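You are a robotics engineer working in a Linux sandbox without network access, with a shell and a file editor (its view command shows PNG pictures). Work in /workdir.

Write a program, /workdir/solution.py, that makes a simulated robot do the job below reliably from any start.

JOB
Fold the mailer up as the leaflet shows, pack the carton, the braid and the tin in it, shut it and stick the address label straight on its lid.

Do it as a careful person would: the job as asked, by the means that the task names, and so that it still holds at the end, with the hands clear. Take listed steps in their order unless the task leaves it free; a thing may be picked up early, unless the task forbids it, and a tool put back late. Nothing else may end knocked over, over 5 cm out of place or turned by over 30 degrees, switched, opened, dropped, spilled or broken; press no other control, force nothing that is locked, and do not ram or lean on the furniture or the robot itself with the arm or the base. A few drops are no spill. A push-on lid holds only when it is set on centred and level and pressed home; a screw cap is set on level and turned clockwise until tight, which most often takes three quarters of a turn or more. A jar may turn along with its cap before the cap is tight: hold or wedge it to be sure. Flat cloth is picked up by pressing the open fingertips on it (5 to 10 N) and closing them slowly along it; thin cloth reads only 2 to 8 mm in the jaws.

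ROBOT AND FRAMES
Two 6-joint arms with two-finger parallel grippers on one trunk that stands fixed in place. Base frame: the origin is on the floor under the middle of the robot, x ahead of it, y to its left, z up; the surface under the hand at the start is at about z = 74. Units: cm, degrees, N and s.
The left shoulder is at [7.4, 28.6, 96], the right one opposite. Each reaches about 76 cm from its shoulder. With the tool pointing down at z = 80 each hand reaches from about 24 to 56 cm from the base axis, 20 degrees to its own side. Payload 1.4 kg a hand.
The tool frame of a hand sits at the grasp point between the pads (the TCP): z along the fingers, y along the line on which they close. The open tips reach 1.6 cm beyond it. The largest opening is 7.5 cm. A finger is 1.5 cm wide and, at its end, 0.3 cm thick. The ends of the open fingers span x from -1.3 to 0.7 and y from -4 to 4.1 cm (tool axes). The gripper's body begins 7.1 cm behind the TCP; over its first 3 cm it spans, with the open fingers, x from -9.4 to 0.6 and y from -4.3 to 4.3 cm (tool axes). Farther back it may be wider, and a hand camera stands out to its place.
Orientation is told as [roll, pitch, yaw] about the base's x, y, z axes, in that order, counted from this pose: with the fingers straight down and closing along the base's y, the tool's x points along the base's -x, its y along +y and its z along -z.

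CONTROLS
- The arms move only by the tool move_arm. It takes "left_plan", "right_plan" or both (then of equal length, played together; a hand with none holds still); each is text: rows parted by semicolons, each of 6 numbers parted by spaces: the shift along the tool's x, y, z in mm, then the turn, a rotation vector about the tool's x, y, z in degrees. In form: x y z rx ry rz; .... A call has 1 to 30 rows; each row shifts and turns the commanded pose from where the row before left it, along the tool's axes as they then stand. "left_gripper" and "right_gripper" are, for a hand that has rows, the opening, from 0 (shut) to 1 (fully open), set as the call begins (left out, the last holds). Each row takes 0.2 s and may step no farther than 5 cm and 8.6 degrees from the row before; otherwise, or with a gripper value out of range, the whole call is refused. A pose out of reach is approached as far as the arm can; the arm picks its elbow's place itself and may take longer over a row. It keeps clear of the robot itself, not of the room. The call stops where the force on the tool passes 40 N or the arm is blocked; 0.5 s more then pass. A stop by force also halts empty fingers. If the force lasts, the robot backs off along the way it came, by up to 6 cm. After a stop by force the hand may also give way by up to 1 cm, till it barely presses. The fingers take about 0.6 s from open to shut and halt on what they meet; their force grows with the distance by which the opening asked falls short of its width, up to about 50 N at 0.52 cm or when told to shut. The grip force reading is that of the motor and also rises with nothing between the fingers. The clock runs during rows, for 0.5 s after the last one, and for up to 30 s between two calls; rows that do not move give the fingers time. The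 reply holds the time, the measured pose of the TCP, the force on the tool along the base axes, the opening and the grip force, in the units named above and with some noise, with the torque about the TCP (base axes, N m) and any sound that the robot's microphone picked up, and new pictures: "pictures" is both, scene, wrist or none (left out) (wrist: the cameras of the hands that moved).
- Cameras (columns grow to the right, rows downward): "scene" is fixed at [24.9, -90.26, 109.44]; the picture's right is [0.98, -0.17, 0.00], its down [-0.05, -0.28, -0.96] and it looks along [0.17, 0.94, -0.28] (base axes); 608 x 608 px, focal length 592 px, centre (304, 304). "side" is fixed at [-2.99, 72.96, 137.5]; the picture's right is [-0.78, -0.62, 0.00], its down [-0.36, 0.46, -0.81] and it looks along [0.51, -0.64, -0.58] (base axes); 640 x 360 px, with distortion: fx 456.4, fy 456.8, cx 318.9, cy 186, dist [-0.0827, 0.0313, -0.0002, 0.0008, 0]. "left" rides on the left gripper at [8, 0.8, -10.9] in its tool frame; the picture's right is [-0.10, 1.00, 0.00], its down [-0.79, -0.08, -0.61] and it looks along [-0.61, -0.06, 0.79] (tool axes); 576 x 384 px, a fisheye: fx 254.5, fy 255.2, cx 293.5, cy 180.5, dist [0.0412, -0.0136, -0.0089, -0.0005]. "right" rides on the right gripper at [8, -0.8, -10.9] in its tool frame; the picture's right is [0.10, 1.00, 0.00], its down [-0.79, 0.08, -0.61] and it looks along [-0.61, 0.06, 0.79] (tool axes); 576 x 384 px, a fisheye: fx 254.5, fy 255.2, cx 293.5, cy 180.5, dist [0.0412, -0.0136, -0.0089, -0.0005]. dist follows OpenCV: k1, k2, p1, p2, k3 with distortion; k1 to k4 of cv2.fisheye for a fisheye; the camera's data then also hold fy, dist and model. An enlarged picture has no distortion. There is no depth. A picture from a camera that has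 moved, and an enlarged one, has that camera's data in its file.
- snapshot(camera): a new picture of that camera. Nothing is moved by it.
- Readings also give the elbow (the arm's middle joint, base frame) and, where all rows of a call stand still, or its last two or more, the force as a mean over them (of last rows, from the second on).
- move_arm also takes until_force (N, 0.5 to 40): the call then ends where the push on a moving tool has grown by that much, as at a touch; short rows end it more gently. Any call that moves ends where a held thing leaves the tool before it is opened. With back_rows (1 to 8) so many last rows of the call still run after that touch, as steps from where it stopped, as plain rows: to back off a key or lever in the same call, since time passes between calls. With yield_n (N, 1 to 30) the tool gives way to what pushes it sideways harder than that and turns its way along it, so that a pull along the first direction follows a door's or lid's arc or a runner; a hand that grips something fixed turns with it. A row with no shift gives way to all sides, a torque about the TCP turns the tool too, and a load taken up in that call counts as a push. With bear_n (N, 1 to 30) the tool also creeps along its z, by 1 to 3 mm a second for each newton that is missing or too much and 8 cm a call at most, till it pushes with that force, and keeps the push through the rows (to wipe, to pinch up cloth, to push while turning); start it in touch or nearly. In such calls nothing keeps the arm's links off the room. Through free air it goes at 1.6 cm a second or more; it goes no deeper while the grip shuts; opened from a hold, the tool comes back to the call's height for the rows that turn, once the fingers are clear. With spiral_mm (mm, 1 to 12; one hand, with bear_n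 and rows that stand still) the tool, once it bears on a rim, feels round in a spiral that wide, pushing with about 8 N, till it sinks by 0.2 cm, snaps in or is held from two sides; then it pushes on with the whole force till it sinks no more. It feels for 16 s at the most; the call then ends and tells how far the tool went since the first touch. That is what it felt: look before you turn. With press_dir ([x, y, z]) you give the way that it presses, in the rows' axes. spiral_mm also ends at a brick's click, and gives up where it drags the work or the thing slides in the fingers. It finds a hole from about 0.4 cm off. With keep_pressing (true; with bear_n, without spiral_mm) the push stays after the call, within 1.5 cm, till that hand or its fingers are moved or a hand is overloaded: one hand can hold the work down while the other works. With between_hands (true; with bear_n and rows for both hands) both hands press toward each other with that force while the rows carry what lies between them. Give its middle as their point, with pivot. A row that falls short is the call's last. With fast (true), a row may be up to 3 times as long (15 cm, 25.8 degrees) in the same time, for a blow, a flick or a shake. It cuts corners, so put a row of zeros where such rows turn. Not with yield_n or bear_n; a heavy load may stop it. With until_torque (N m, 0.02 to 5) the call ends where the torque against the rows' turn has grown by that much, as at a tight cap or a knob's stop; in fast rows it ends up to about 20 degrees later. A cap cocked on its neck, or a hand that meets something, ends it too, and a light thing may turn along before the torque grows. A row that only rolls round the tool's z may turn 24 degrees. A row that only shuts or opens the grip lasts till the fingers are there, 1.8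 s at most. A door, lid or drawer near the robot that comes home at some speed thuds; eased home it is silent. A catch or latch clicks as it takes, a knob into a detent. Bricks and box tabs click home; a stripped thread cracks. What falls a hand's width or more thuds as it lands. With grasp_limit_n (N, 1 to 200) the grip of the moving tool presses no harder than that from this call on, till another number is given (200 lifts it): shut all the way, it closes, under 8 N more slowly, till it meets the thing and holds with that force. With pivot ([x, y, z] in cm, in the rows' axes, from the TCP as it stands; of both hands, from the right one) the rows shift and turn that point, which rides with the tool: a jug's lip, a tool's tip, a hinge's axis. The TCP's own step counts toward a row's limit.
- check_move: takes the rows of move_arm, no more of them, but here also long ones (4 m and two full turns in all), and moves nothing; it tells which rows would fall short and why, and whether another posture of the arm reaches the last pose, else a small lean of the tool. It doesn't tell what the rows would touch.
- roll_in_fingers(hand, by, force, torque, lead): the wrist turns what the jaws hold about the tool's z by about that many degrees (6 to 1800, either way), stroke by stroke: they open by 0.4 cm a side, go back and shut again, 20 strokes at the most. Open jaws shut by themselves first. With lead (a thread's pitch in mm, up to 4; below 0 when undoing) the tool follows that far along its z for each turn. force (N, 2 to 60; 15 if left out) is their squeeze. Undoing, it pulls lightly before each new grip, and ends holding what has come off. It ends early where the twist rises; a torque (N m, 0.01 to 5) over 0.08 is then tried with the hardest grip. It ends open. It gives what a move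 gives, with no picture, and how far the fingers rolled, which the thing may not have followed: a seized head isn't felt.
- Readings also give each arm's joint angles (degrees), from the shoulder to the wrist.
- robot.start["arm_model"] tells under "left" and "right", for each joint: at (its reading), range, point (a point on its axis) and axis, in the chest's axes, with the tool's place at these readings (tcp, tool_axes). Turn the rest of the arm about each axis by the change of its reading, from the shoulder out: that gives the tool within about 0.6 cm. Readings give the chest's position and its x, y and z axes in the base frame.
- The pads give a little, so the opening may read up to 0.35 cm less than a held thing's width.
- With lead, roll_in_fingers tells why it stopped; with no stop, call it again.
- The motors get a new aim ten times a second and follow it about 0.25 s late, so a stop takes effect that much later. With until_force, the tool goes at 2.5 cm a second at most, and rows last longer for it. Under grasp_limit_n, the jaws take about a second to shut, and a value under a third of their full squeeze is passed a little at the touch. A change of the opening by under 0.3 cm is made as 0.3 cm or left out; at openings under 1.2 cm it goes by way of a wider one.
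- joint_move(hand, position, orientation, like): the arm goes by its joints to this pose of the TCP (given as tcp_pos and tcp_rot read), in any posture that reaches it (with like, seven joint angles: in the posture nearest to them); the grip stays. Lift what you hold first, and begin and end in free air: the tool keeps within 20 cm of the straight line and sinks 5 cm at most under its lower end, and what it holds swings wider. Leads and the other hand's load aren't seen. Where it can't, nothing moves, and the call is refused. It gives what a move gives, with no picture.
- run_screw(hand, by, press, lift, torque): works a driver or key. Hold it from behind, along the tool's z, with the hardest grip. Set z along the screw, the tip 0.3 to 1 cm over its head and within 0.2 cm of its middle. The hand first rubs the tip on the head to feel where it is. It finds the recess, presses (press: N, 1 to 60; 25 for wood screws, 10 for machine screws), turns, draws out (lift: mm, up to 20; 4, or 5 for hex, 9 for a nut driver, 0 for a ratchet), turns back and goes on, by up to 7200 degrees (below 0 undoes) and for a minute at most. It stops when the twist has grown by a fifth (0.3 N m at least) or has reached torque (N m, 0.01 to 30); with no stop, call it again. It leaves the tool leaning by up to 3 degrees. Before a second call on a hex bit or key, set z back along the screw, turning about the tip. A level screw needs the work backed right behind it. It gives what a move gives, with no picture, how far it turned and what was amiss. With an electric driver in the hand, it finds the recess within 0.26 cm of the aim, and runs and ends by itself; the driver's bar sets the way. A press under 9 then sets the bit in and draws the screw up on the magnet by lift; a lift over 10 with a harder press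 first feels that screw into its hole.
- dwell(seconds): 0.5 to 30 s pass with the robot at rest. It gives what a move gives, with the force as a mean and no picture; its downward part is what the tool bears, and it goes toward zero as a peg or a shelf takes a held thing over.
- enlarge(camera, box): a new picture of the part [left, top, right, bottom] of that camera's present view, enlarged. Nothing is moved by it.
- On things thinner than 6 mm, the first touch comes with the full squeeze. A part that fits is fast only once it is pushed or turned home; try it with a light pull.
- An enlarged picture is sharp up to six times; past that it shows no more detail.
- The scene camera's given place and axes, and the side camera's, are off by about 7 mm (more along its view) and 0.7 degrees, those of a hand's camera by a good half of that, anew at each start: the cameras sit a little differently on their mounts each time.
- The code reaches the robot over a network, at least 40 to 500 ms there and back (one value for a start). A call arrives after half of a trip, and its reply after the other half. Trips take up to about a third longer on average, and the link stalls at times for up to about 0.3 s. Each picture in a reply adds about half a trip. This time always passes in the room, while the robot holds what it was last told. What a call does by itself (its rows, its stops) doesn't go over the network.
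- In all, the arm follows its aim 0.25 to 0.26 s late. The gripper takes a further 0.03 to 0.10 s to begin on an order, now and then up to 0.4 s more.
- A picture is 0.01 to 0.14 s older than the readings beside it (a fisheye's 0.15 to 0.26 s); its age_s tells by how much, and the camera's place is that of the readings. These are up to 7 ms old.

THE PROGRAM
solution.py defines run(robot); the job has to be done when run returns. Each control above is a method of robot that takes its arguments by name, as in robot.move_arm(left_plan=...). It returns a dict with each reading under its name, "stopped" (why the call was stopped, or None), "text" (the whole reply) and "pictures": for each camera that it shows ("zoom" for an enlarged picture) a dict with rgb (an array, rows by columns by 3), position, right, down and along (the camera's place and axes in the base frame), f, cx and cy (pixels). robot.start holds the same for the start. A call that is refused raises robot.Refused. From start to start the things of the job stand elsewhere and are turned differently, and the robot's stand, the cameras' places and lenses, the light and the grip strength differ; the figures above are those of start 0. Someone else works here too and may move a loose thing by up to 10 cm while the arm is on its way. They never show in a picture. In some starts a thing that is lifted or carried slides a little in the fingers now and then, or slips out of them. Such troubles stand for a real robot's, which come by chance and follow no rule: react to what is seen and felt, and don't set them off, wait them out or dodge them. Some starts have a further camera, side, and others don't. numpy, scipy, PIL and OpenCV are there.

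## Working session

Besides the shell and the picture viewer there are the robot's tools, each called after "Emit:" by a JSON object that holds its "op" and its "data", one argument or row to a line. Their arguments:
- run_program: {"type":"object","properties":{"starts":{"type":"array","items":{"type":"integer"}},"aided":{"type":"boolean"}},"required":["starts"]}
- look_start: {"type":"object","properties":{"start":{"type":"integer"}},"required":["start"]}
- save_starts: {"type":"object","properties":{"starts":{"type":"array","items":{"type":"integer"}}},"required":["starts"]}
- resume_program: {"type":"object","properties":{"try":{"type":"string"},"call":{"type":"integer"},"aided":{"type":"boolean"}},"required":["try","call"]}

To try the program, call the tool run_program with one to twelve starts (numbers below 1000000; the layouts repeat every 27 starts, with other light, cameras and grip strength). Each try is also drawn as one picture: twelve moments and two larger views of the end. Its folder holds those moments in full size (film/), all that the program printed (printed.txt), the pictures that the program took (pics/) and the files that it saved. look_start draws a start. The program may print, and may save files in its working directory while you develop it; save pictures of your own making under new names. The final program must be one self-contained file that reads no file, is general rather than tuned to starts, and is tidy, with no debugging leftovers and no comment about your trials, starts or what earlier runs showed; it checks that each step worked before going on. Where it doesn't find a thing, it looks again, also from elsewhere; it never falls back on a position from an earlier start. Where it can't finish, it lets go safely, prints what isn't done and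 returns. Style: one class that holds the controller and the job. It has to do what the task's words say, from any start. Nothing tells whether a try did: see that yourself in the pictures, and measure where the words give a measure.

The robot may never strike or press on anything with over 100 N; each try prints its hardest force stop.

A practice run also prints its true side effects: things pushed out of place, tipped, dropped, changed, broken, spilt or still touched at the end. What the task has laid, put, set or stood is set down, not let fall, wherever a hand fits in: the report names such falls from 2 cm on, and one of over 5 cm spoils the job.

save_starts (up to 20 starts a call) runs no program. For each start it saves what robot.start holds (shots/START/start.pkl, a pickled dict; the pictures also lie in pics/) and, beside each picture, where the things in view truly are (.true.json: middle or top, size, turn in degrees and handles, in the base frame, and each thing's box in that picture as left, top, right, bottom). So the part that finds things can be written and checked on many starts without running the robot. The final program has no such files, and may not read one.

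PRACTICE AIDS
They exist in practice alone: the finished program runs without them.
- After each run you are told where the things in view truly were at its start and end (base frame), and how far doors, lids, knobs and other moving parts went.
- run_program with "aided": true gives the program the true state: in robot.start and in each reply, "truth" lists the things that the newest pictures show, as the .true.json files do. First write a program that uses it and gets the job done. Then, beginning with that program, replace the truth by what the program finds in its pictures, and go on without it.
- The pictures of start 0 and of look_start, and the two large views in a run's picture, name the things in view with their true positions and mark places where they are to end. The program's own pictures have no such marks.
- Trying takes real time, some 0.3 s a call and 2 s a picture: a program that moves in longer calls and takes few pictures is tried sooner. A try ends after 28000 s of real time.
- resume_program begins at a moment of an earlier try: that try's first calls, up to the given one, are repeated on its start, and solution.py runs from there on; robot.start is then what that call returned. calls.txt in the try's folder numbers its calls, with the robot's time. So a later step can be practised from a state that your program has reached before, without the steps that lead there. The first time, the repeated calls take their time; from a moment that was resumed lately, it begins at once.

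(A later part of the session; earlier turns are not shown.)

```bash
cd /workdir; cat src/2_drag.py src/3_fold.py
```

```text
    # ------------------------------------------------------------ placing the blank

    def look_around(self):
        """Brings the hands over the table and takes the first pictures."""
        def station(x, y, z, axes):
            return {hand: self.to_base(pose((SIDE[hand] * y, x, z), axes(hand)), (0, 0, -90)) for hand in HANDS}

        stations = [station(30, 13, 25, across),
                    station(36, 20, 20, lambda hand: along(hand, 0, 10)),
                    station(33, 24, 21, lambda hand: across(hand, 0, -8))]
        ways = {}
        for hand in HANDS:
            now, goal = self.joints(hand), self.posture(hand, stations[0][hand])[0]
            ways[hand] = [self.forward(hand, now + (goal - now) * t)[:2] + (np.zeros(6),) for t in (.25, .5, .75)]
        self.drive(ways, step=4)
        for _ in range(2):
            views = self.survey(stations)
            self.edge = table_edge(views, self.place)
            things = slate_things(views, self.place, self.edge)
            self.log('== edge', self.edge)
            sides = [[thing for thing in things if g * (thing[:, 1].mean() - self.place[1]) > 15] for g in (-1, 1)]
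            if all(sides):
                self.tray, self.feeder = (min(side, key=lambda thing: np.linalg.norm(thing.mean(0) - self.place[:2]))
                                          for side in sides)
                self.log('== things', self.tray.mean(0), self.feeder.mean(0))
                return
            stations = [station(32, 16, 27, across), station(38, 30, 24, lambda hand: across(hand, 0, -8))]
        raise Trouble('the tray and the label feeder were not both found')

    def crowding(self, places, outline):
        """By how much points (u + iv) of the mailer, at each of these places, come too near the tray and the feeder."""
        spots = (places[..., :2] @ [1, 1j])[..., None] + np.exp(1j * np.radians(places[..., 2:])) * outline
        rows, columns = np.clip(spots.real * 4, 0, 399).astype(int), np.clip(spots.imag * 4 + 300, 0, 599).astype(int)
        total = 0
        for thing, room in ((self.tray, 1), (self.feeder, 2)):
            inside = cv2.fillPoly(np.zeros((400, 600), np.uint8), [np.int32(thing[:, ::-1] * 4 + [300, 0])], 1)
            distance = (ndimage.distance_transform_edt(1 - inside) - ndimage.distance_transform_edt(inside)) / 4
            total = total + np.maximum(0, room - distance[rows, columns].min(-1)) ** 1.5
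        return total

    def free_place(self, outline, x, y):
        """A place near (x, y), square to the robot, at which these points of the mailer have room."""
        places = np.stack(np.meshgrid(x + np.arange(-.5, 2.1, .5), np.arange(-16, 16.1, .5), np.arange(-100, -79, 2.5)), -1)
        cost = 12 * self.crowding(places, outline) + np.abs(places - [x, y, -90]) @ [3, 1, .7]
        return places.reshape(-1, 3)[cost.argmin()]

    def sliding_path(self, goal):
        """Places through which the blank gets to the goal without sweeping anything aside."""
        detours = np.stack(np.meshgrid(np.arange(-8, 7, 2), np.arange(-8, 9, 2), [-.35, 0, .35]), -1).reshape(-1, 3)
        vias = (self.place + goal) / 2 + detours * [1, 1, goal[2] - self.place[2]]
        paths = np.concatenate([np.linspace(self.place, vias, 7, axis=1), np.linspace(vias, goal, 7, axis=1)[:, 1:]], 1)
        cost = 10 * self.crowding(paths, BLANK).sum(1) + np.abs(detours) @ [1, 1, 6] + 5 * np.maximum(0, 33 - vias[:, 0])
        return paths[cost.argmin(), ::3]

    def press_points(self, path):
        """Two points of the blank, one for each hand, that stay in easy reach all along the path."""
        card = np.zeros((200, 200), np.uint8)
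        for name, panel in PANELS.items():
            if self.angles.get(name, 0) < 10:
                cv2.fillPoly(card, [np.int32(np.array(panel[3])[:, ::-1] * 3 + 100)], 1)
        card, best = cv2.erode(card, np.ones((9, 9))), (np.inf, None)
        for u, v, slant in np.ndindex(7, 6, 7):
            line = spin(Z * (10 * slant - 30 - 90 - (path[0, 2] + path[-1, 2]) / 2))[:, 0]
            points = {hand: np.array([2 * u - 6, 2 * v - 6, CARD]) + SIDE[hand] * 9.5 * line for hand in HANDS}
            if all(card[tuple(np.int32(point[:2] * 3 + 100))] for point in points.values()):
                cost = .1 * np.hypot(2 * u - 6, 2 * v - 9) + .3 * abs(slant - 3)
                for hand, point in points.items():
                    spots = np.array([origin + axes @ point for origin, axes in map(frame_of, path)])
                    far = np.linalg.norm(spots[:, :2] - self.arms[hand]['points'][0, :2], axis=1).max()
                    cost += max(0, far - 46) ** 1.5 / 2 + 2 * max(0, 30 - spots[:, 0].min())
                best = min(best, (cost, points), key=lambda choice: choice[0])
        return best[1]

    def slide(self, path):
        """Drags the flat blank along a path with a fingertip of each hand."""
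        square, ways = (0, 0, -90), {}
        for hand, point in self.press_points(path).items():
            spots = [spin(Z * 90) @ (origin + axes @ point - TABLE * Z) for origin, axes in map(frame_of, path)]

            def at(k, up=0, push=(0, 0, 0), hand=hand, spots=spots):
                pitch = self.least_pitch(hand, lambda p: [pose(spots[k] + z * Z, across(hand, 12, p)) for z in (0, 6)],
                                         range(0, 46, 5), square)
                return self.to_base(pose(spots[k] + up * Z, across(hand, 12, pitch), tip_for(pitch), push), square)

            pulls = [7 * step / max(.4, np.linalg.norm(step)) - 8 * Z for step in np.diff(spots, axis=0)]
            last = len(spots) - 1
            ways[hand] = ([at(0, 7), at(0, 1)], [at(0, -.2), at(0, -.1, -8 * Z), at(0, -.1, pulls[0])],
                          [at(k + 1, -.1, pull) for k, pull in enumerate(pulls)],
                          [at(last, -.1, -8 * Z), at(last, .3), at(last, 1), at(last, 8)])
        for k, (step, hold) in enumerate(((3, 0), (.4, 0), (1, 1), (3, 0))):
            self.drive({hand: ways[hand][k] for hand in HANDS}, {hand: 0 for hand in HANDS}, step, hold)

    def station(self, u, v, z, axes):
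        return {hand: self.to_base(pose((SIDE[hand] * u, v, z), axes(hand))) for hand in HANDS}

    def square_up(self):
        """Brings the blank to its working place and calibrates the arms there."""
        elbow_room = [u + 1j * v for u in (-23, 19) for v in range(-10, 17, 2)]
        goal = self.free_place(np.r_[BLANK, elbow_room], np.clip(39, self.place[0] - 12, self.place[0] + 6), 0)
        near, slack = np.array([1, 1, 3]), np.array([.4, .4, 4])
        for attempt in range(7):
            if (np.abs(goal - self.place) < near * (1 + (attempt > 3))).all():
                self.survey([self.station(15, -4, 11, lambda hand: along(hand, 0, 15)),
                             self.station(9, -6, 12, lambda hand: along(hand, 25, -5)),
                             self.station(12, -1, 10, lambda hand: across(hand, 35, 0)),
                             self.station(10, 2, 12, lambda hand: across(hand, 10, 25))])
                if (np.abs(goal - self.place) < 2.5 * near).all():
                    self.working_place = self.place
                    return
            self.slide(self.sliding_path(goal + np.clip(goal - self.place, -slack, slack)))
            self.place = goal
            self.survey([self.station(11, -6, 17, lambda hand: across(hand, 5, -5))])
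        raise Trouble('the blank would not slide to its working place')

    def keep_square(self):
        """Brings the blank back if it has left its working place."""
        if (np.abs(self.place - self.working_place) > [2, 3, 8]).any():
            self.drive({hand: self.swing(hand, self.aside(hand)) for hand in HANDS})
            self.square_up()

    # ------------------------------------------------------------ folding the box

    def measure(self, hands, name, candidates):
        """Looks at one crease and gives its angle."""
        views = [self.view(hand) for hand in hands]
        for _ in range(2):
            self.angles[name] = likeliest(views, self.place, self.angles, name, candidates)
            self.find_mailer(views, [name])
        return self.angles[name]

    def astray(self, hand):
        """How far the hand is from where it was sent."""
        return np.linalg.norm(self.where(hand)[0] - self.aim[hand][0])

    def bite(self, hand, at, edge, gap, top=40, force=12):
        """Catches a flat flap's edge with a finger pad and bends it up far enough to stay off the table."""
        self.go(hand, at(0, edge + .45, 8, up=9), grip=gap)
        for _ in range(3):
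            self.go(hand, at(0, edge + .45, 8, up=1.2))
            self.go(hand, at(0, edge + .45, 8), at(0, edge + .45, 8, down=12), step=.3)
            self.work(hand, at(0, edge, 8, inward=force, down=9), step=.3, hold=1)
            self.work(hand, at(0, edge, 8, inward=force, down=1),
                      *[at(a, edge, 8, inward=force, onward=3) for a in range(10, top + 1, 10)])
            caught = self.astray(hand) < 2.2
            self.work(hand, at(top, edge, 8, inward=3, onward=3), at(top - 4, edge + 1.2, 8), at(15, edge + 1.2, 15))
            if caught:
                break

    def crease_back_ear(self, hand):
        """Folds a back ear right over, so that it springs back to stand upright."""
        g, v, edge, gap, name = SIDE[hand], 7.5, 4.65, 4.5, f'{hand} back ear'

        def path(pitch):
            return arc((g * EAR, v, 0), g * U, across(hand, 0, pitch), gap, tip_for(pitch)[0])

        def corners(pitch):
            return [path(pitch)(0, edge, 8), path(pitch)(0, edge, 8, up=9), path(pitch)(90, edge, 28)]

        for _ in range(5):
            self.keep_square()
            at = path(self.least_pitch(hand, corners, range(5, 41, 5)))
            self.pin(OTHER[hand], -g * 2.5, v)
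            if self.angles.get(name, 0) < 12:
                self.bite(hand, at, edge, gap)
            else:
                self.go(hand, at(15, edge + 1.2, 20, up=8), at(15, edge + 1.2, 20), grip=gap)
            self.go(hand, at(3, edge + .7, 28), at(6, edge - .4, 28), *[at(a, edge - .8, 28) for a in (20, 35, 50)],
                    *[at(a, edge - 1.1, 28 + (a - 65) / 12, up=.15) for a in range(65, 166, 20)],
                    at(180, edge - 1.1, 37, down=3, up=.6), step=1, hold=2)
            self.peek(hand)
            self.go(hand, *[at(a, edge - .5, 30, up=.3) for a in (150, 120, 90, 65)], at(65, edge + 4, 20), step=2)
            self.unpin()
            if self.measure(HANDS, name, range(0, 111, 5)) > 65:
                return
        raise Trouble(f'the {name} would not fold')

    def park(self, hand, axes, u=18, v=-3, z=14, grip=None):
        self.go(hand, pose((SIDE[hand] * u, v, z), axes), grip=grip)

    def stand_front_wall(self):
        """Folds the front wall well over toward the base, so that it springs back to stand nearly upright."""
        edge, gap = LID - WALL, 4.5
        first, at = (arc((u, -WALL, 0), -V, along('right', 30), gap, .7) for u in (3, 6))
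        for _ in range(4):
            self.keep_square()
            self.drive({'right': self.swing('right', pose((18, -3, 14), across('right', 10)))})
            self.park('right', along('right'), v=-9)
            self.pin('left', 1.5, 0, 30)
            self.bite('right', first, edge, gap, 30, 15)
            self.unpin(3)
            self.pin('left', -4, 2.5, 15, above=3)
            self.work('right', at(10, edge + 1.2, 20), at(2, edge + .7, 20), at(2, edge - .4, 20),
                      *[at(a, edge - .9, 20, onward=4) for a in (12, 20, 35, 50, 70, 85, 100)],
                      *[at(a, edge - 1.2, 20 + (a - 100) / 4, onward=push) for a, push in ((115, 4), (130, 6), (145, 10))],
                      step=1, hold=1)
            self.robot.dwell(seconds=20)
            self.peek('right')
            self.work('right', *[at(a, edge - 1, 20 + max(0, a - 100) / 4) for a in range(130, 54, -15)],
                      at(55, edge + 2.5, 10, up=4), step=2)
            self.unpin()
            if self.measure(HANDS, 'front', range(0, 91, 5)) > 60:
                self.park('left', across('left', 15))
                self.park('left', along('left', 22), 14, -8)
                return
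        raise Trouble('the front wall would not fold')

    def on_front_wall(self, hand, u, z, push=(0, 0, 0)):
        """The pose in which the jaws straddle the front wall and hold it nearly upright."""
        turn = spin(U * 3)
        return pose(turn @ (SIDE[hand] * u, 0, z) - WALL * V, turn @ along(hand, 40), (-.6, 0, TIP), push)

    def crease_front_ear(self, hand):
        """While one hand holds the front wall, the other sweeps its ear inward and pinches it flat."""
        g, holder, gap, radius, turn = SIDE[hand], OTHER[hand], 4.8, 3.3, spin(U * 3)

        def at(angle, up=0):
            return pose(turn @ (g * (EAR + radius * cos(angle)), radius * sin(angle), 3) + (0, -WALL, up),
                        turn @ along(hand, np.interp(angle, (-35, 60), (22, 40))), (-.6, -g * gap / 2, TIP))

        hold, pinch = self.on_front_wall(holder, 3, 4.5), self.on_front_wall(hand, 5.8, 3)
        self.move({holder: [self.on_front_wall(holder, 3, 11)], hand: [lifted(at(-35, 8), -2 * V)]}, {holder: 4, hand: gap})
        self.go(holder, hold)
        self.go(holder, hold, grip=0, hold=4, grasp_limit_n=40)
        self.move({holder: [self.on_front_wall(holder, 3, 4.5, -7 * Z)], hand: [lifted(at(-35), -2 * V)]}, step=1.5)
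        self.go(hand, *[at(a) for a in range(-30, 136, 15)], step=1)
        self.go(hand, pinch, grip=0, hold=4, step=.5, grasp_limit_n=25)
        self.robot.dwell(seconds=1.5)
        self.go(hand, pinch, *[at(a) for a in range(135, 59, -15)], at(60, 8), grip=gap, step=1.5)
        self.go(holder, hold)
        self.go(holder, hold, hold, hold, self.on_front_wall(holder, 3, 11), grip=3)
        self.angles[f'{hand} front ear'] = 94
        self.look(HANDS, ['front', f'{hand} front ear'])

    def on_back_ear(self, hand, angle, pitch, down=0, back=0):
        """The pose in which the jaws straddle a back ear while the back wall stands at this angle."""
        axes = across(hand, 0, pitch)
        return pose(spin(U * angle) @ (SIDE[hand] * EAR, 4.6, 2.8) + (0, WALL, CARD / 2) - back * axes[:, 2], axes,
                    (0, 0, 0), -down * Z)

    def take_by_ear(self, hand, angle, pitch):
        """Pinches a back ear while the back wall stands at this angle."""
        for gap in (3, 4.5, 6):
            self.go(hand, *[self.on_back_ear(hand, angle, pitch, back=back) for back in (7, 3)], grip=gap)
            self.go(hand, self.on_back_ear(hand, angle, pitch), step=1)
            self.go(hand, self.on_back_ear(hand, angle, pitch), grip=0, hold=4, grasp_limit_n=200)
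            if .08 < self.gap(hand) < .7:
                return
            self.go(hand, *[self.on_back_ear(hand, angle, pitch, back=back) for back in (0, 0, 0, 9)], grip=gap)
            self.angles['back'] = angle
            self.look([hand], [f'{hand} back ear'])
        raise Trouble(f'the {hand} back ear was missed')

    def raise_back_wall(self):
        """Turns the back wall upright by its ears, hand over hand; the left hand then keeps it there."""
        self.move({hand: [pose((SIDE[hand] * 14, -4, 16), along(hand)), pose((SIDE[hand] * 13, 0, 15), across(hand, 0, 10))]
                   for hand in HANDS})
        angle, before = 0, None
        for hand, until in (('left', 36), ('right', 72), ('left', 89)):
            first = self.least_pitch(hand, lambda p: [self.on_back_ear(hand, angle, p, back=b) for b in (0, 6)],
                                     range(45 - until + angle, 46, 3))
            self.take_by_ear(hand, angle, first)
            if before:
                self.go(OTHER[hand], before(), before(), before(), before(back=7), grip=3)
            self.go(hand, *[self.on_back_ear(hand, a, first + a - angle, 3) for a in np.linspace(angle, until, 5)], step=1)
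            self.peek(hand)
            before = lambda back=0, state=(hand, until, first + until - angle): self.on_back_ear(*state, back=back)
            angle = until
        self.holding = 'left', before()
        self.hold(9)
        self.go('right', self.aside('right'))
        for _ in range(4):
            self.angles['back'] = 87
            self.look(['right'], ['back'])
            if self.angles['back'] > 84.5:
                return
            turn, (tcp, axes, _) = spin(U * min(12, 88 - self.angles['back'])), self.holding[1]
            self.holding = 'left', (WALL * V + turn @ (tcp - WALL * V), turn @ axes, np.zeros(6))
            self.hold(9)
        raise Trouble('the back wall would not stand up')

    def held(self, down, roll=0, inward=0):
        """The holding hand's pose when it presses the box down or rolls it up on its own side."""
        hand, (tcp, axes, _) = self.holding
        edge, turn = SIDE[hand] * OUTER * U, spin(V * SIDE[hand] * roll)
        return edge + turn @ (tcp - edge), turn @ axes, np.r_[-SIDE[hand] * inward, 0, -down, 0, 0, 0]

    def hold(self, down, roll=0):
        self.go(self.holding[0], self.held(down, roll), step=1)

    def let_go(self, hand, *onward, gap=3):
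        """Opens the jaws where they are, lifts them off the wall that they held and goes on."""
        here = lifted(self.to_mailer(self.aim[hand]), 0)
        self.go(hand, here)
        self.go(hand, here, here, here, lifted(here, (0, -1.5, 8.5)), *onward, grip=gap, step=2.5)

    def on_side(self, hand, u, z, tilt=0, gap=0):
        """The pose with the inner fingertip at a point, leaning back far enough to clear the lid."""
        return pose((SIDE[hand] * u, .4, z), across(hand, tilt, 32), (0, SIDE[hand] * gap / 2, TIP))

    def round_side(self, hand, z, angle, radius, *rest):
        """The same, with the point given by its angle and radius from a crease of the outer wall."""
        return self.on_side(hand, OUTER + radius * cos(angle), z + radius * sin(angle), *rest)

    def roll_side(self, hand):
        """Gets under a side strip while the other hand tips the box, and stands it up against the ears."""
        holder, gap = OTHER[hand], 5.4

        def at(*place):
            return self.round_side(hand, *place)

        self.move({hand: [self.on_side(hand, 20, 13, 25), self.on_side(hand, 26, 8, 40)],
                   holder: [self.held(3), self.held(2, 8)]}, {hand: 0})
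        self.go(hand, self.on_side(hand, 26, 2.6, 45), self.on_side(hand, 22.4, 2.6, 45), step=1.5)
        self.move({hand: [at(0, 14, 13, 45)], holder: [self.held(3), self.held(12)]}, step=1)
        self.go(hand, *[at(0, a, 13, 45) for a in (22, 33, 45)], step=1.5)
        self.peek(hand)
        self.go(hand, at(0, 50, 12.8, 40, gap), grip=gap, step=1)
        self.go(hand, at(0, 65, 12.5, 38, gap), at(0, 80, 11.5, 35, gap), at(0, 87, 10.5, 35, gap), step=1.5)
        self.move({hand: [at(HEIGHT, *place, gap) for place in ((100, 3.1, 35), (120, 3.3, 32), (140, 3.7, 27))],
                   holder: [self.held(12, 0, push) for push in (3, 5, 4)]}, step=1)
        self.angles.update({f'{hand} outer': 90, f'{hand} top': 34, f'{hand} inner': 12})
        self.locate([self.view(hand)], ['lid'])

    def seat_tab(self, hand):
        """Rolls the inner wall down between the open jaws and pinches it until its tab is in the slot."""
        gap = 5.4

        def palm(up, down=0):
            return pose((SIDE[hand] * 9.2, -4.4, HEIGHT + .35 + up), across(hand, 0, 41), (.6, 0, -7.1), -down * Z)

        self.move({hand: [self.on_side(hand, 4.6, 7.5, 13, gap)], OTHER[hand]: [self.held(12)]}, step=1)
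        self.go(hand, *[self.on_side(hand, *place, gap) for place in ((4.5, 5.5, 5), (4.3, 3, 0), (4.3, 1.6, 0))], step=1)
        self.peek(hand)
        self.go(hand, self.on_side(hand, 6.7, 1.5, 0, 2.8), grip=2.8, hold=1, step=.7)
        self.go(hand, self.on_side(hand, 8.8, 1.5), grip=0, hold=5, grasp_limit_n=30)
        self.peek(hand)
        seated, clicks = self.gap(hand) < 1.3, self.clicks
        if seated:
            self.go(hand, self.on_side(hand, 8.9, 1.5), self.on_side(hand, 8.9, 1.5), palm(1), grip=2, step=1)
            up, push = self.press(hand, palm, 18)
            for limit in (18, 24, 30, 30):
                if self.clicks > clicks:
                    break
                self.go(hand, palm(up, push), grip=0, hold=6, grasp_limit_n=limit)
                self.go(hand, palm(up + .1, push), grip=2, hold=2)
        self.let_go(hand)
        return seated

    def press_side(self, hand):
        """Presses a rolled side wall home from above."""
        g = SIDE[hand]

        def top(up, down=0):
            return pose((g * 8.8, 0, HEIGHT + .15 + up), along(hand, 4, 8), push=-down * Z)

        self.go(hand, lifted(top(4), 2 * g * U), top(2), top(1.2), grip=0)
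        up, _ = self.press(hand, top, 22, .3)
        self.go(hand, top(up), top(3), lifted(top(5), 4 * g * U), pose((g * 13, -1.5, 13), across(hand, 0, 25)))

    def gather_side(self, hand):
        """Stands a side wall that has sprung back up again, with the open jaws round its top."""
        self.go(hand, self.on_side(hand, 17, 14, 45, OPENING), self.on_side(hand, 17, 9, 45, OPENING), grip=OPENING)
        self.move({hand: [self.on_side(hand, 4.4, 9.2, 45, OPENING)], OTHER[hand]: [self.held(12, 0, 4)]}, step=1.5)
        self.go(hand, self.on_side(hand, 5.1, 8.5, 35, 5.4), grip=5.4, step=.5)

    def stands_firm(self, hand):
        """Nudges a side wall, which makes it spring open unless it is locked, and looks at it."""
        self.gather_side(hand)
        self.let_go(hand, self.aside(hand), gap=OPENING)
        return likeliest([self.view(hand)], self.place, self.angles, f'{hand} outer', (30, 50, 70, 90)) == 90

    def lock_side(self, hand):
        """Rolls the inner wall in and presses it down until its tab clicks."""
        clicks = self.clicks
        self.move({hand: [self.on_side(hand, 5.4, 8.9, 20, 5.4)], OTHER[hand]: [self.held(12, 0, 2)]}, step=1)
        self.angles.update({f'{hand} {name}': 90 for name in ('outer', 'top', 'inner')})
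        for attempt in range(8):
            try:
                if attempt:
                    self.gather_side(hand)
                if self.seat_tab(hand):
                    self.press_side(hand)
            except Blocked:
                self.hold(12)
                self.let_go(hand)
            if self.clicks > clicks:
                return
        if not self.stands_firm(hand):
            raise Trouble(f'the {hand} side wall would not lock')

    def take_by_side(self, hand):
        """Pinches a finished side wall."""
        grip = self.on_side(hand, 9, 3)
        self.go(hand, lifted(grip, (0, -1.5, 8)), grip=4)
        self.go(hand, grip, step=1.5)
        self.go(hand, grip, grip=0, hold=4, grasp_limit_n=200)
        self.holding = hand, grip

    def change_hands(self):
        """The right hand takes the box over and slides it to where the left strip has room."""
        self.take_by_side('right')
        self.let_go('left', self.aside('left'))
        self.angles.update(back=88, front=88)
        self.look(['left'], ['lid'])
        room = [u + 1j * v for u in range(-37, 13, 2) for v in range(-8, 7, 2)]
        self.shift_box(self.free_place(room, 38.5, 0))
        self.look(['left'], ['lid'])

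    def shift_box(self, goal):
        """Slides the box over the table with the right hand, which holds it; the left one keeps beside it."""
        places = np.linspace(self.place, goal, 5)
        self.drive({'right': [self.to_base(self.held(0), place) for place in places],
                    'left': [self.to_base(self.aside('left', place=place), place) for place in places]}, step=1.5, hold=2)
        self.place = np.array(goal, float)
```

```bash
cd /workdir; sed -n 335,554p src/0_head.py
```

```text
def mount_from_fingers(view):
    """How far a hand camera sits from its given place, from the outline of the open fingers."""
    points = []
    for a, b, out, count in FINGER_EDGES:
        for p in np.linspace(a, b, count):
            finger = np.array([p, p + .05 * unit(np.subtract(b, a)), p + .05 * np.array(out)])
            points += [finger, finger * [1, -1, 1]]
    tcp, axes = view['tool']
    view = dict(view, position=axes.T @ (view['position'] - tcp), axes=view['axes'] @ axes)
    change, known, seen = fit_edges(lambda x: [(nudged(view, x), np.array(points))], [-view['light']], [.35] * 6,
                                    (14, 10, 5, 3, 2.5), 12)
    return change, known, seen.mean()


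def own_hand(view):
    """The pixels in which a hand camera sees its own gripper."""
    tcp, axes = view['tool']
    mask = np.zeros(view['light'].shape, np.uint8)
    finger = np.array([(.7, 0, TIP), (-.6, 0, TIP), (.7, .6, 0), (-9.4, 0, -5.2), (-9.4, 1.5, -6.3), (.7, 2.3, -5.3),
                       (.7, 0, -6.3)]) + V * view['gap'] / 2
    palm = np.array([(x, y, z) for x in (.7, -9.4) for y in (-6, 0, 6) for z in (-6.3, -12)])
    for part in (finger, finger * [1, -1, 1], palm):
        cv2.fillConvexPoly(mask, cv2.convexHull(project(view, tcp + part @ axes.T).astype(np.int32)), 1)
    return cv2.dilate(mask, np.ones((13, 13))) > 0


def off_table(view):
    """The pixels whose line of sight passes down on the robot's side of the table's plain top."""
    rows, columns = np.indices(view['light'].shape)
    x, y = (columns - view['cx']) / view['f'], (rows - view['cy']) / view['f']
    radius = np.hypot(x, y) + 1e-9
    angle = radius / (1 + view['dist'][0] * radius ** 2)
    ray = np.dstack([x, y, radius / np.tan(angle)]) @ view['axes']
    ahead, _, height = view['position'] - (view['edge'], 0, TABLE)
    return (ray[..., 2] < 0) & (height * ray[..., 0] < ahead * ray[..., 2])


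def card_evidence(view):
    """Per pixel +1 for card, -1 for table, and 0 where a hand, something dark or perhaps the floor is seen."""
    grey, card = view['browns']
    evidence = np.clip((view['brown'] - grey) / (card - grey) * 2 - 1, -1, np.where(off_table(view), 0, 1))
    return evidence * ((view['light'] > .3 * np.percentile(view['light'], 85)) & ~own_hand(view))


def table_edge(views, place):
    """The x from which on the table's top is plain."""
    counts = np.zeros((2, 20))
    for view in views:
        free = (cv2.dilate(cover(view, mailer_rims(place, {})), np.ones((9, 9))) == 0) & ~own_hand(view)
        counts += [np.nansum(top_view(view, np.float32(pixels), (15, -25), (20, 50), 1), 1)
                   for pixels in (free & (card_evidence(view) < -.5), free)]
    return 16 + max(np.flatnonzero(counts[0] < .4 * counts[1]), default=0)


def likeliest(views, place, angles, name, candidates):
    """The angle of one crease that best explains where the pictures show card."""
    evidence = [card_evidence(view) for view in views]
    scores = [sum((cover(view, rims) * seen).sum() for view, seen in zip(views, evidence))
              for rims in (mailer_rims(place, {**angles, name: angle}) for angle in candidates)]
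    return candidates[int(np.argmax(scores))]


def agreement(views, evidence, place, angles):
    """How well the mailer's outline parts card from table in the pictures: 1 is a perfect match."""
    rims, band, sums = mailer_rims(place, angles), np.ones((21, 21)), np.zeros((2, 2))
    for view, seen in zip(views, evidence):
        mask = cover(view, rims)
        for total, zone in zip(sums, (mask - cv2.erode(mask, band), cv2.dilate(mask, band) - mask)):
            total += (zone * seen).sum(), (zone * np.abs(seen)).sum()
    return (sums[:, 0] / (sums[:, 1] + 50)) @ [.5, -.5]


def likeliest_place(views, evidence, place, angles):
    """The place within a hand's breadth of this one at which the mailer best covers the card that is seen."""
    def score(place):
        rims = mailer_rims(place, angles)
        return sum((cover(view, rims) * seen).sum() for view, seen in zip(views, evidence))

    rough = max((place + (3 * i - 12, 3 * j - 12, 0) for i, j in np.ndindex(9, 9)), key=score)
    return rough + climb(lambda x: score(rough + x), [1.5, 1.5, 6])


def table_colour(view, place):
    """The colour of the table round the flat blank."""
    blank = cover(view, mailer_rims(place, {}))
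    ring = cv2.dilate(blank, np.ones((25, 25))) > cv2.dilate(blank, np.ones((7, 7)))
    return np.median(view['rgb'][ring & (view['light'] > .4 * np.percentile(view['light'], 85))], 0)


def slate_things(views, place, edge):
    """The outlines of the slate-blue things beyond the table's edge: the tray and the label feeder."""
    origin, shape, step = np.array([edge - 2, -70]), (110, 280), .5
    blue = dark = plain = 0
    for view in views:
        rgb = np.where(own_hand(view)[..., None], np.nan, cv2.blur(view['rgb'], (3, 3)))
        colour = top_view(view, rgb, origin, shape, step, .5) / table_colour(view, place)
        light = colour.mean(-1)
        bluish = (colour[..., 2] > 1.1 * colour[..., 0]) & (light > .15) & (light < .9)
        blue, dark, plain = blue + bluish, dark + (light < .3), plain + (~bluish & (light > .45))
    mask = cv2.morphologyEx((blue > plain).astype(np.uint8), cv2.MORPH_OPEN, np.ones((3, 3)))
    mask = cv2.morphologyEx(cv2.dilate(mask, np.ones((17, 17))) & (blue + dark > plain), cv2.MORPH_OPEN, np.ones((3, 3)))
    mask = cv2.morphologyEx(mask, cv2.MORPH_CLOSE, np.ones((5, 5)))
    outlines = cv2.findContours(mask, cv2.RETR_EXTERNAL, cv2.CHAIN_APPROX_SIMPLE)[0]
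    hulls = [cv2.convexHull(outline)[:, 0, ::-1] * step + origin for outline in outlines]
    return [hull for hull in hulls if 40 < cv2.contourArea(np.float32(hull)) < 700 and hull[:, 0].max() > edge + 10]


def rectangle(size):
    return np.array([(-1, -1), (1, -1), (1, 1), (-1, 1)]) * size[:2] / 2


def best_place(evidence, origin, step, size, yaws, border=.8):
    """The place (x, y, yaw) at which a rectangle best covers a top view's evidence, and its share of a perfect match."""
    half, best = int((np.hypot(*size[:2]) / 2 + border) / step) + 2, (-np.inf, None)
    for yaw in yaws:
        inner, outer = (cv2.fillPoly(np.zeros((2 * half + 1,) * 2, np.uint8),
                                     [np.int32(8 * (rectangle(size + more) @ spin(Z * yaw)[:2, :2].T / step + half)[:, ::-1])],
                                     1, cv2.LINE_8, 3).astype(np.float32) for more in (0, 2 * border))
        template = inner / inner.sum() - (outer - inner) / (outer - inner).sum()
        _, score, _, (column, row) = cv2.minMaxLoc(cv2.matchTemplate(np.float32(evidence), template, cv2.TM_CCORR))
        if score > best[0]:
            best = score, np.array([origin[0] + (row + half) * step, origin[1] + (column + half) * step, yaw])
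    return best[1], best[0]


def fit_white(view, points_at, spread, reaches):
    """Fits the numbers x so that points_at(x) run round something white; also gives the share of them that fits."""
    field, view = np.nan_to_num(whiteness(view)), dict(view, light=np.float32(~own_hand(view)))

    def wanted(x):
        return sample(view['light'], project(view, points_at(x)[:, :1]), 0)[:, 0] > .5

    x, _, seen = fit_edges(lambda x: [(view, points_at(x))], [field], spread, reaches, .12, wanted)
    return x, seen.sum() / max(wanted(x).sum(), len(seen) * .6)


def whiteness(view):
    return np.log(np.where(own_hand(view), np.nan, view['rgb'][..., 2] + 10)).astype(np.float32)


def find_label(view, near, height, reach=16):
    """The place of the white label, lying level at this height, and how surely it is seen."""
    def points_at(x):
        origin, axes = frame_of(place + x)
        return origin + height * Z + rim(rectangle(LABEL), .3) @ axes.T

    corner, step = np.asarray(near[:2]) - reach, .2
    top = top_view(view, whiteness(view), corner, (10 * reach, 10 * reach), step, height)
    place, contrast = best_place(np.nan_to_num(top - np.nanmedian(top)), corner, step, LABEL, range(-150, -29, 3))
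    change, share = fit_white(view, points_at, [1, 1, 8], (8, 5, 3))
    return place + change, share * (contrast > .2)


def find_held_label(view, tip, axes):
    """How far the label that hangs from a fingertip has slid out and turned, and how surely it is seen."""
    def points_at(x):
        return tip + (points @ spin(Z * x[2]).T + x[[0, 1, 3]]) @ (axes @ spin(U * x[4])).T

    points = rim(rectangle(LABEL) + (0, LABEL[1] / 2 - LABEL_GRIP), .3)
    points = points[points[:, 0, 1] > 1]
    x, share = fit_white(view, points_at, [.6, .6, 6, .3, 4], (12, 8, 5, 3))
    return x[1:3], share


def climb(score, steps):
    """The numbers near zero with the best score, found in ever smaller steps."""
    x, best = np.zeros(len(steps)), score(np.zeros(len(steps)))
    for share in (1, 1, .5, .5, .25, .25, .12):
        for step in np.r_[np.diag(steps), -np.diag(steps)] * share:
            while step.any() and (value := score(x + step)) > best:
                x, best = x + step, value
    return x


def good_evidence(view, name, card=None):
    """Per pixel +1 for the colour of one of the goods, -1 for any other, and 0 on the camera's own hand.

    `card` marks pixels that mostly show card, if that is what the thing lies on.
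    """
    _, mixes, level = GOODS[name]
    value = (view['rgb'] @ np.float32(mixes).T).min(-1) / (view['rgb'].sum(-1) + 30)
    if card is not None:
        value -= .75 * max(0, np.median(value[card]))
    return cv2.morphologyEx(np.clip(2 * value / level - 2, -1, 1), cv2.MORPH_CLOSE, np.ones((7, 7))) * ~own_hand(view)


def good_cover(view, name, place, floor, sides=True, more=0):
    """The pixels that one of the goods covers, with its sides or with its top alone."""
    size, turns, (origin, axes) = GOODS[name][0] + more, np.arange(0, 360, 20), frame_of(place)
    top = rim(np.c_[cos(turns), sin(turns)] * size[:2] / 2 if name == 'tin' else rectangle(size), .7)[:, 0]
    points = np.r_[top + THICK * Z, top * [1, size[2] / size[1], 1]] if sides else top + THICK * Z
    hull = cv2.convexHull(np.int32(np.clip(project(view, origin + floor * Z + points @ axes.T), -2000, 2000) * 8))
    return cv2.fillConvexPoly(np.zeros(view['light'].shape, np.uint8), hull, 1, cv2.LINE_8, 3) > 0


def find_good(view, evidence, name, floor=TRAY, near=False):
    """Place and height of one of the goods, and the share of it that shows its colour.

    The height is the given one unless the thing is near enough for its size to tell.
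    """
    def score(place, floor):
        glare = evidence[good_cover(view, name, place, floor, False)].clip(-1, 0).sum()
        return evidence[good_cover(view, name, place, floor)].sum() - .6 * glare

    def raised(x):
        return place + x[:3] + x[3] * np.r_[sight[:2] / sight[2], 0], floor + x[3]

    origin, step, turn = np.array([14, -72]), .4, 0 if name == 'tin' else 5
    top = np.nan_to_num(top_view(view, evidence, origin, (160, 260), step, floor + THICK * .7), nan=-1)
    rough = best_place(top, origin, step, GOODS[name][0], range(-180, 0, 10) if turn else [0])[0]
    place = max((first + climb(lambda x: score(first + x, floor), [.4, .4, turn]) for first in (rough, rough + 18 * turn * Z)),
                key=lambda place: score(place, floor))
    inner, outer = (good_cover(view, name, place, floor, True, more) for more in (0, 1.5))
    share = (evidence[inner].clip(0).sum() - evidence[outer & ~inner].clip(0).sum()) / max(inner.sum(), 50)
    if near:
        sight = np.r_[place[:2], TABLE + floor + THICK * .7] - view['position']
        change = climb(lambda x: score(*raised(x)), [.3, .3, .6 * turn, .4])
        place, floor = raised(np.r_[change[:3], np.clip(change[3] + .15, -.8, .4)])
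    return place, floor, share
```

```bash
cd /workdir; sed -n 1,165p src/1_core.py
```

```text
class Trouble(Exception):
    """A step did not work."""


class Blocked(Trouble):
    """A move was stopped on its way."""


class MailerJob:
    """Controls the two arms and does the job."""

    def __init__(self, robot):
        self.robot, self.reply = robot, robot.start
        chest = np.array(robot.start['chest position'])
        self.arms = {}
        for hand in HANDS:
            model = robot.start['arm_model'][hand]
            self.arms[hand] = {
                'at': np.array(model['at'])[JOINTS], 'range': np.array(model['range'])[JOINTS],
                'points': np.array(model['point'])[JOINTS] + chest, 'axes': unit(np.array(model['axis'])[JOINTS]),
                'tcp': np.array(model['tcp']) + chest,
                'tool': Rotation.from_matrix(np.array(model['tool_axes']).T).as_matrix()}
            self.arms[hand]['home'] = self.inverse(hand, np.array([38, -31 * SIDE[hand], 82]), np.diag([-1, 1, -1.]))[0]
        self.errors = {hand: USUAL_ERRORS.copy() for hand in HANDS}
        self.command = {hand: self.reading(hand) for hand in HANDS}
        self.aim = {hand: self.where(hand) for hand in HANDS}
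        self.doubts = {hand: [] for hand in HANDS}
        self.sightings, self.mounts, self.browns = [], [], {}
        self.place = np.array([0, 0, -90.])
        self.angles = {}
        self.clicks = self.edge = 0
        self.pinned = self.holding = self.carrying = self.tray = self.feeder = self.working_place = None

    # ------------------------------------------------------------ arms

    def forward(self, hand, joints):
        """The tool's pose, and the joints' axes and places, at these joint angles."""
        arm, turn, shift, axes, points = self.arms[hand], np.eye(3), np.zeros(3), [], []
        for axis, point, angle in zip(arm['axes'], arm['points'], joints - arm['at']):
            axes.append(turn @ axis)
            points.append(turn @ point + shift)
            turn = turn @ spin(axis * angle)
            shift = points[-1] - turn @ point
        return turn @ arm['tcp'] + shift, turn @ arm['tool'], np.array(axes), np.array(points)

    def inverse(self, hand, tcp, tool, joints=None, margin=1):
        """Joint angles for a pose, and by how much they miss it."""
        arm = self.arms[hand]
        joints = np.array([0, 20, 80, 80, 90, 0.]) if joints is None else joints
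        for _ in range(60):
            now, now_tool, axes, points = self.forward(hand, joints)
            miss = np.r_[tcp - now, 20 * np.radians(spin_of(tool @ now_tool.T))]
            if np.linalg.norm(miss) < .005:
                break
            slope = np.r_[np.cross(axes, now - points).T, 20 * axes.T]
            step = np.degrees(np.linalg.solve(slope.T @ slope + .5 * np.eye(6), slope.T @ miss))
            step *= min(1, 20 / np.abs(step).max())
            joints = np.clip(joints + step, arm['range'][:, 0] + margin, arm['range'][:, 1] - margin)
        return joints, np.linalg.norm(miss)

    def weight_on(self, hand, joints):
        """The torques (N m) that the arm's own weight puts on its joints."""
        tcp, tool, axes, points = self.forward(hand, joints)
        masses = np.array([0, 1.2, 1, .4, .4, .7])
        centres = np.array([points[0], points[1:3].mean(0), points[2:4].mean(0), points[4], points[4],
                            tcp - 12 * tool[:, 2]])
        return np.array([axes[i] @ np.cross(masses[i:] @ (centres[i:] - points[i]), -.098 * Z) for i in range(6)])

    @staticmethod
    def deflection(errors, torques):
        """How far the joints truly stand from their readings under these torques."""
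        return errors[:6] + np.r_[0, errors[12:16], 0] * torques

    def reading(self, hand):
        turn = Rotation.from_euler('xyz', self.reply[f'{hand}_tcp_rot'], degrees=True).as_matrix()
        return np.array(self.reply[f'{hand}_tcp_pos']), turn * [-1, 1, -1]

    def joints(self, hand):
        return self.inverse(hand, *self.reading(hand), np.array(self.reply[f'{hand}_joint angles'])[JOINTS], 0)[0]

    def truly(self, hand, joints, torques, errors):
        """The tool's true place and axes at these joint readings."""
        tcp, tool = self.forward(hand, joints + self.deflection(errors, torques))[:2]
        return tcp + errors[16:], tool

    def where(self, hand):
        """The tool's true pose in the base frame."""
        joints = self.joints(hand)
        return self.truly(hand, joints, self.weight_on(hand, joints), self.errors[hand]) + (np.zeros(6),)

    def posture(self, hand, target, joints=None, margin=1):
        """The true joint angles for a pose of the base frame, and by how much they miss it."""
        return self.inverse(hand, target[0] - self.errors[hand][16:], target[1], joints, margin)

    def to_base(self, target, place=None):
        origin, axes = frame_of(self.place if place is None else place)
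        return origin + axes @ target[0], axes @ target[1], (target[2].reshape(2, 3) @ axes.T).ravel()

    def to_mailer(self, target):
        origin, axes = frame_of(self.place)
        return axes.T @ (target[0] - origin), axes.T @ target[1], (target[2].reshape(2, 3) @ axes).ravel()

    def leeway(self, hand, targets, place=None):
        """The least room (cm) that the arm has in these poses, 3 degrees of a joint's range counting as 1 cm."""
        joints, least = None, np.inf
        for target in targets:
            tcp, tool, _ = self.to_base(target, place)
            joints, miss = self.posture(hand, (tcp, tool), joints, 0)
            if miss > .1:
                return -miss
            centres = np.r_[tcp + HAND_BALLS[:, :3] @ tool.T, self.forward(hand, joints)[3][3:5]]
            rooms = [np.linalg.norm(np.maximum(0, np.abs(centres - BEAM[0]) - BEAM[1]), axis=1), centres[:, 2] - TABLE]
            if self.feeder is not None:
                outside = [-cv2.pointPolygonTest(np.float32(self.feeder), tuple(centre[:2]), True) for centre in centres]
                rooms.append(np.hypot(np.maximum(0, outside), np.maximum(0, centres[:, 2] - TABLE - FEEDER)))
            least = min(least, (np.array(rooms) - np.r_[HAND_BALLS[:, 3], 3.5, 3.5]).min() + 1.5,
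                        np.abs(self.arms[hand]['range'].T - joints).min() / 3)
        return least

    def reaches(self, hand, targets, place=None):
        """Whether the arm reaches these poses with its joints well inside their ranges."""
        joints = None
        for target in targets:
            joints, miss = self.posture(hand, self.to_base(target, place), joints, 6)
            if miss > .1:
                return False
        return True

    def least_pitch(self, hand, targets_at, pitches, place=None):
        """The first of the pitches at which the arm reaches all of targets_at(pitch)."""
        for pitch in pitches:
            if self.reaches(hand, targets_at(pitch), place):
                return pitch
        raise Trouble(f'the {hand} hand cannot reach its work')

    def hover(self, hand, point, axes, place=None):
        """A pose in the air that leans toward the hand's shoulder as far as it must to be reached."""
        origin, frame = frame_of(self.place if place is None else place)
        lean = unit(np.cross(Z, (self.arms[hand]['points'][0] - origin) @ frame - point))
        tilt = self.least_pitch(hand, lambda tilt: [pose(point, spin(lean * tilt) @ axes)], [*range(0, 61, 5), -10, -20], place)
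        return pose(point, spin(lean * tilt) @ axes)

    def aside(self, hand, u=14, v=-3, z=16, place=None):
        """A pose beside the box from which the hand's camera sees it."""
        return self.hover(hand, (SIDE[hand] * u, v, z), across(hand, 0, 12), place)

    def command_for(self, hand, target, joints):
        """The pose to ask for so that the soft arm gets to the target and pushes as it says."""
        (joints, miss), wrench = self.posture(hand, target, joints), target[2]
        if miss > .5:
            raise Trouble(f'a pose is out of the {hand} hand\'s reach')
        tcp, _, axes, points = self.forward(hand, joints)
        push = (np.cross(axes, tcp - points) @ wrench[:3] + axes @ wrench[3:]) / 100
        sag = self.deflection(self.errors[hand], self.weight_on(hand, joints) - push)
        return self.forward(hand, joints - sag + np.degrees(push / STIFFNESS))[:2], joints

    def drive(self, ways, grip=None, step=3.0, hold=0, **options):
        """Moves the hands through poses of the base frame, in rows no longer than step."""
        rows = {hand: [] for hand in ways}
        last = {hand: self.aim[hand] for hand in ways}
        for k in range(max(map(len, ways.values()))):
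            goal = {hand: way[min(k, len(way) - 1)] for hand, way in ways.items()}
            change = {hand: (goal[hand][0] - a[0], spin_of(a[1].T @ goal[hand][1]), goal[hand][2] - a[2])
```

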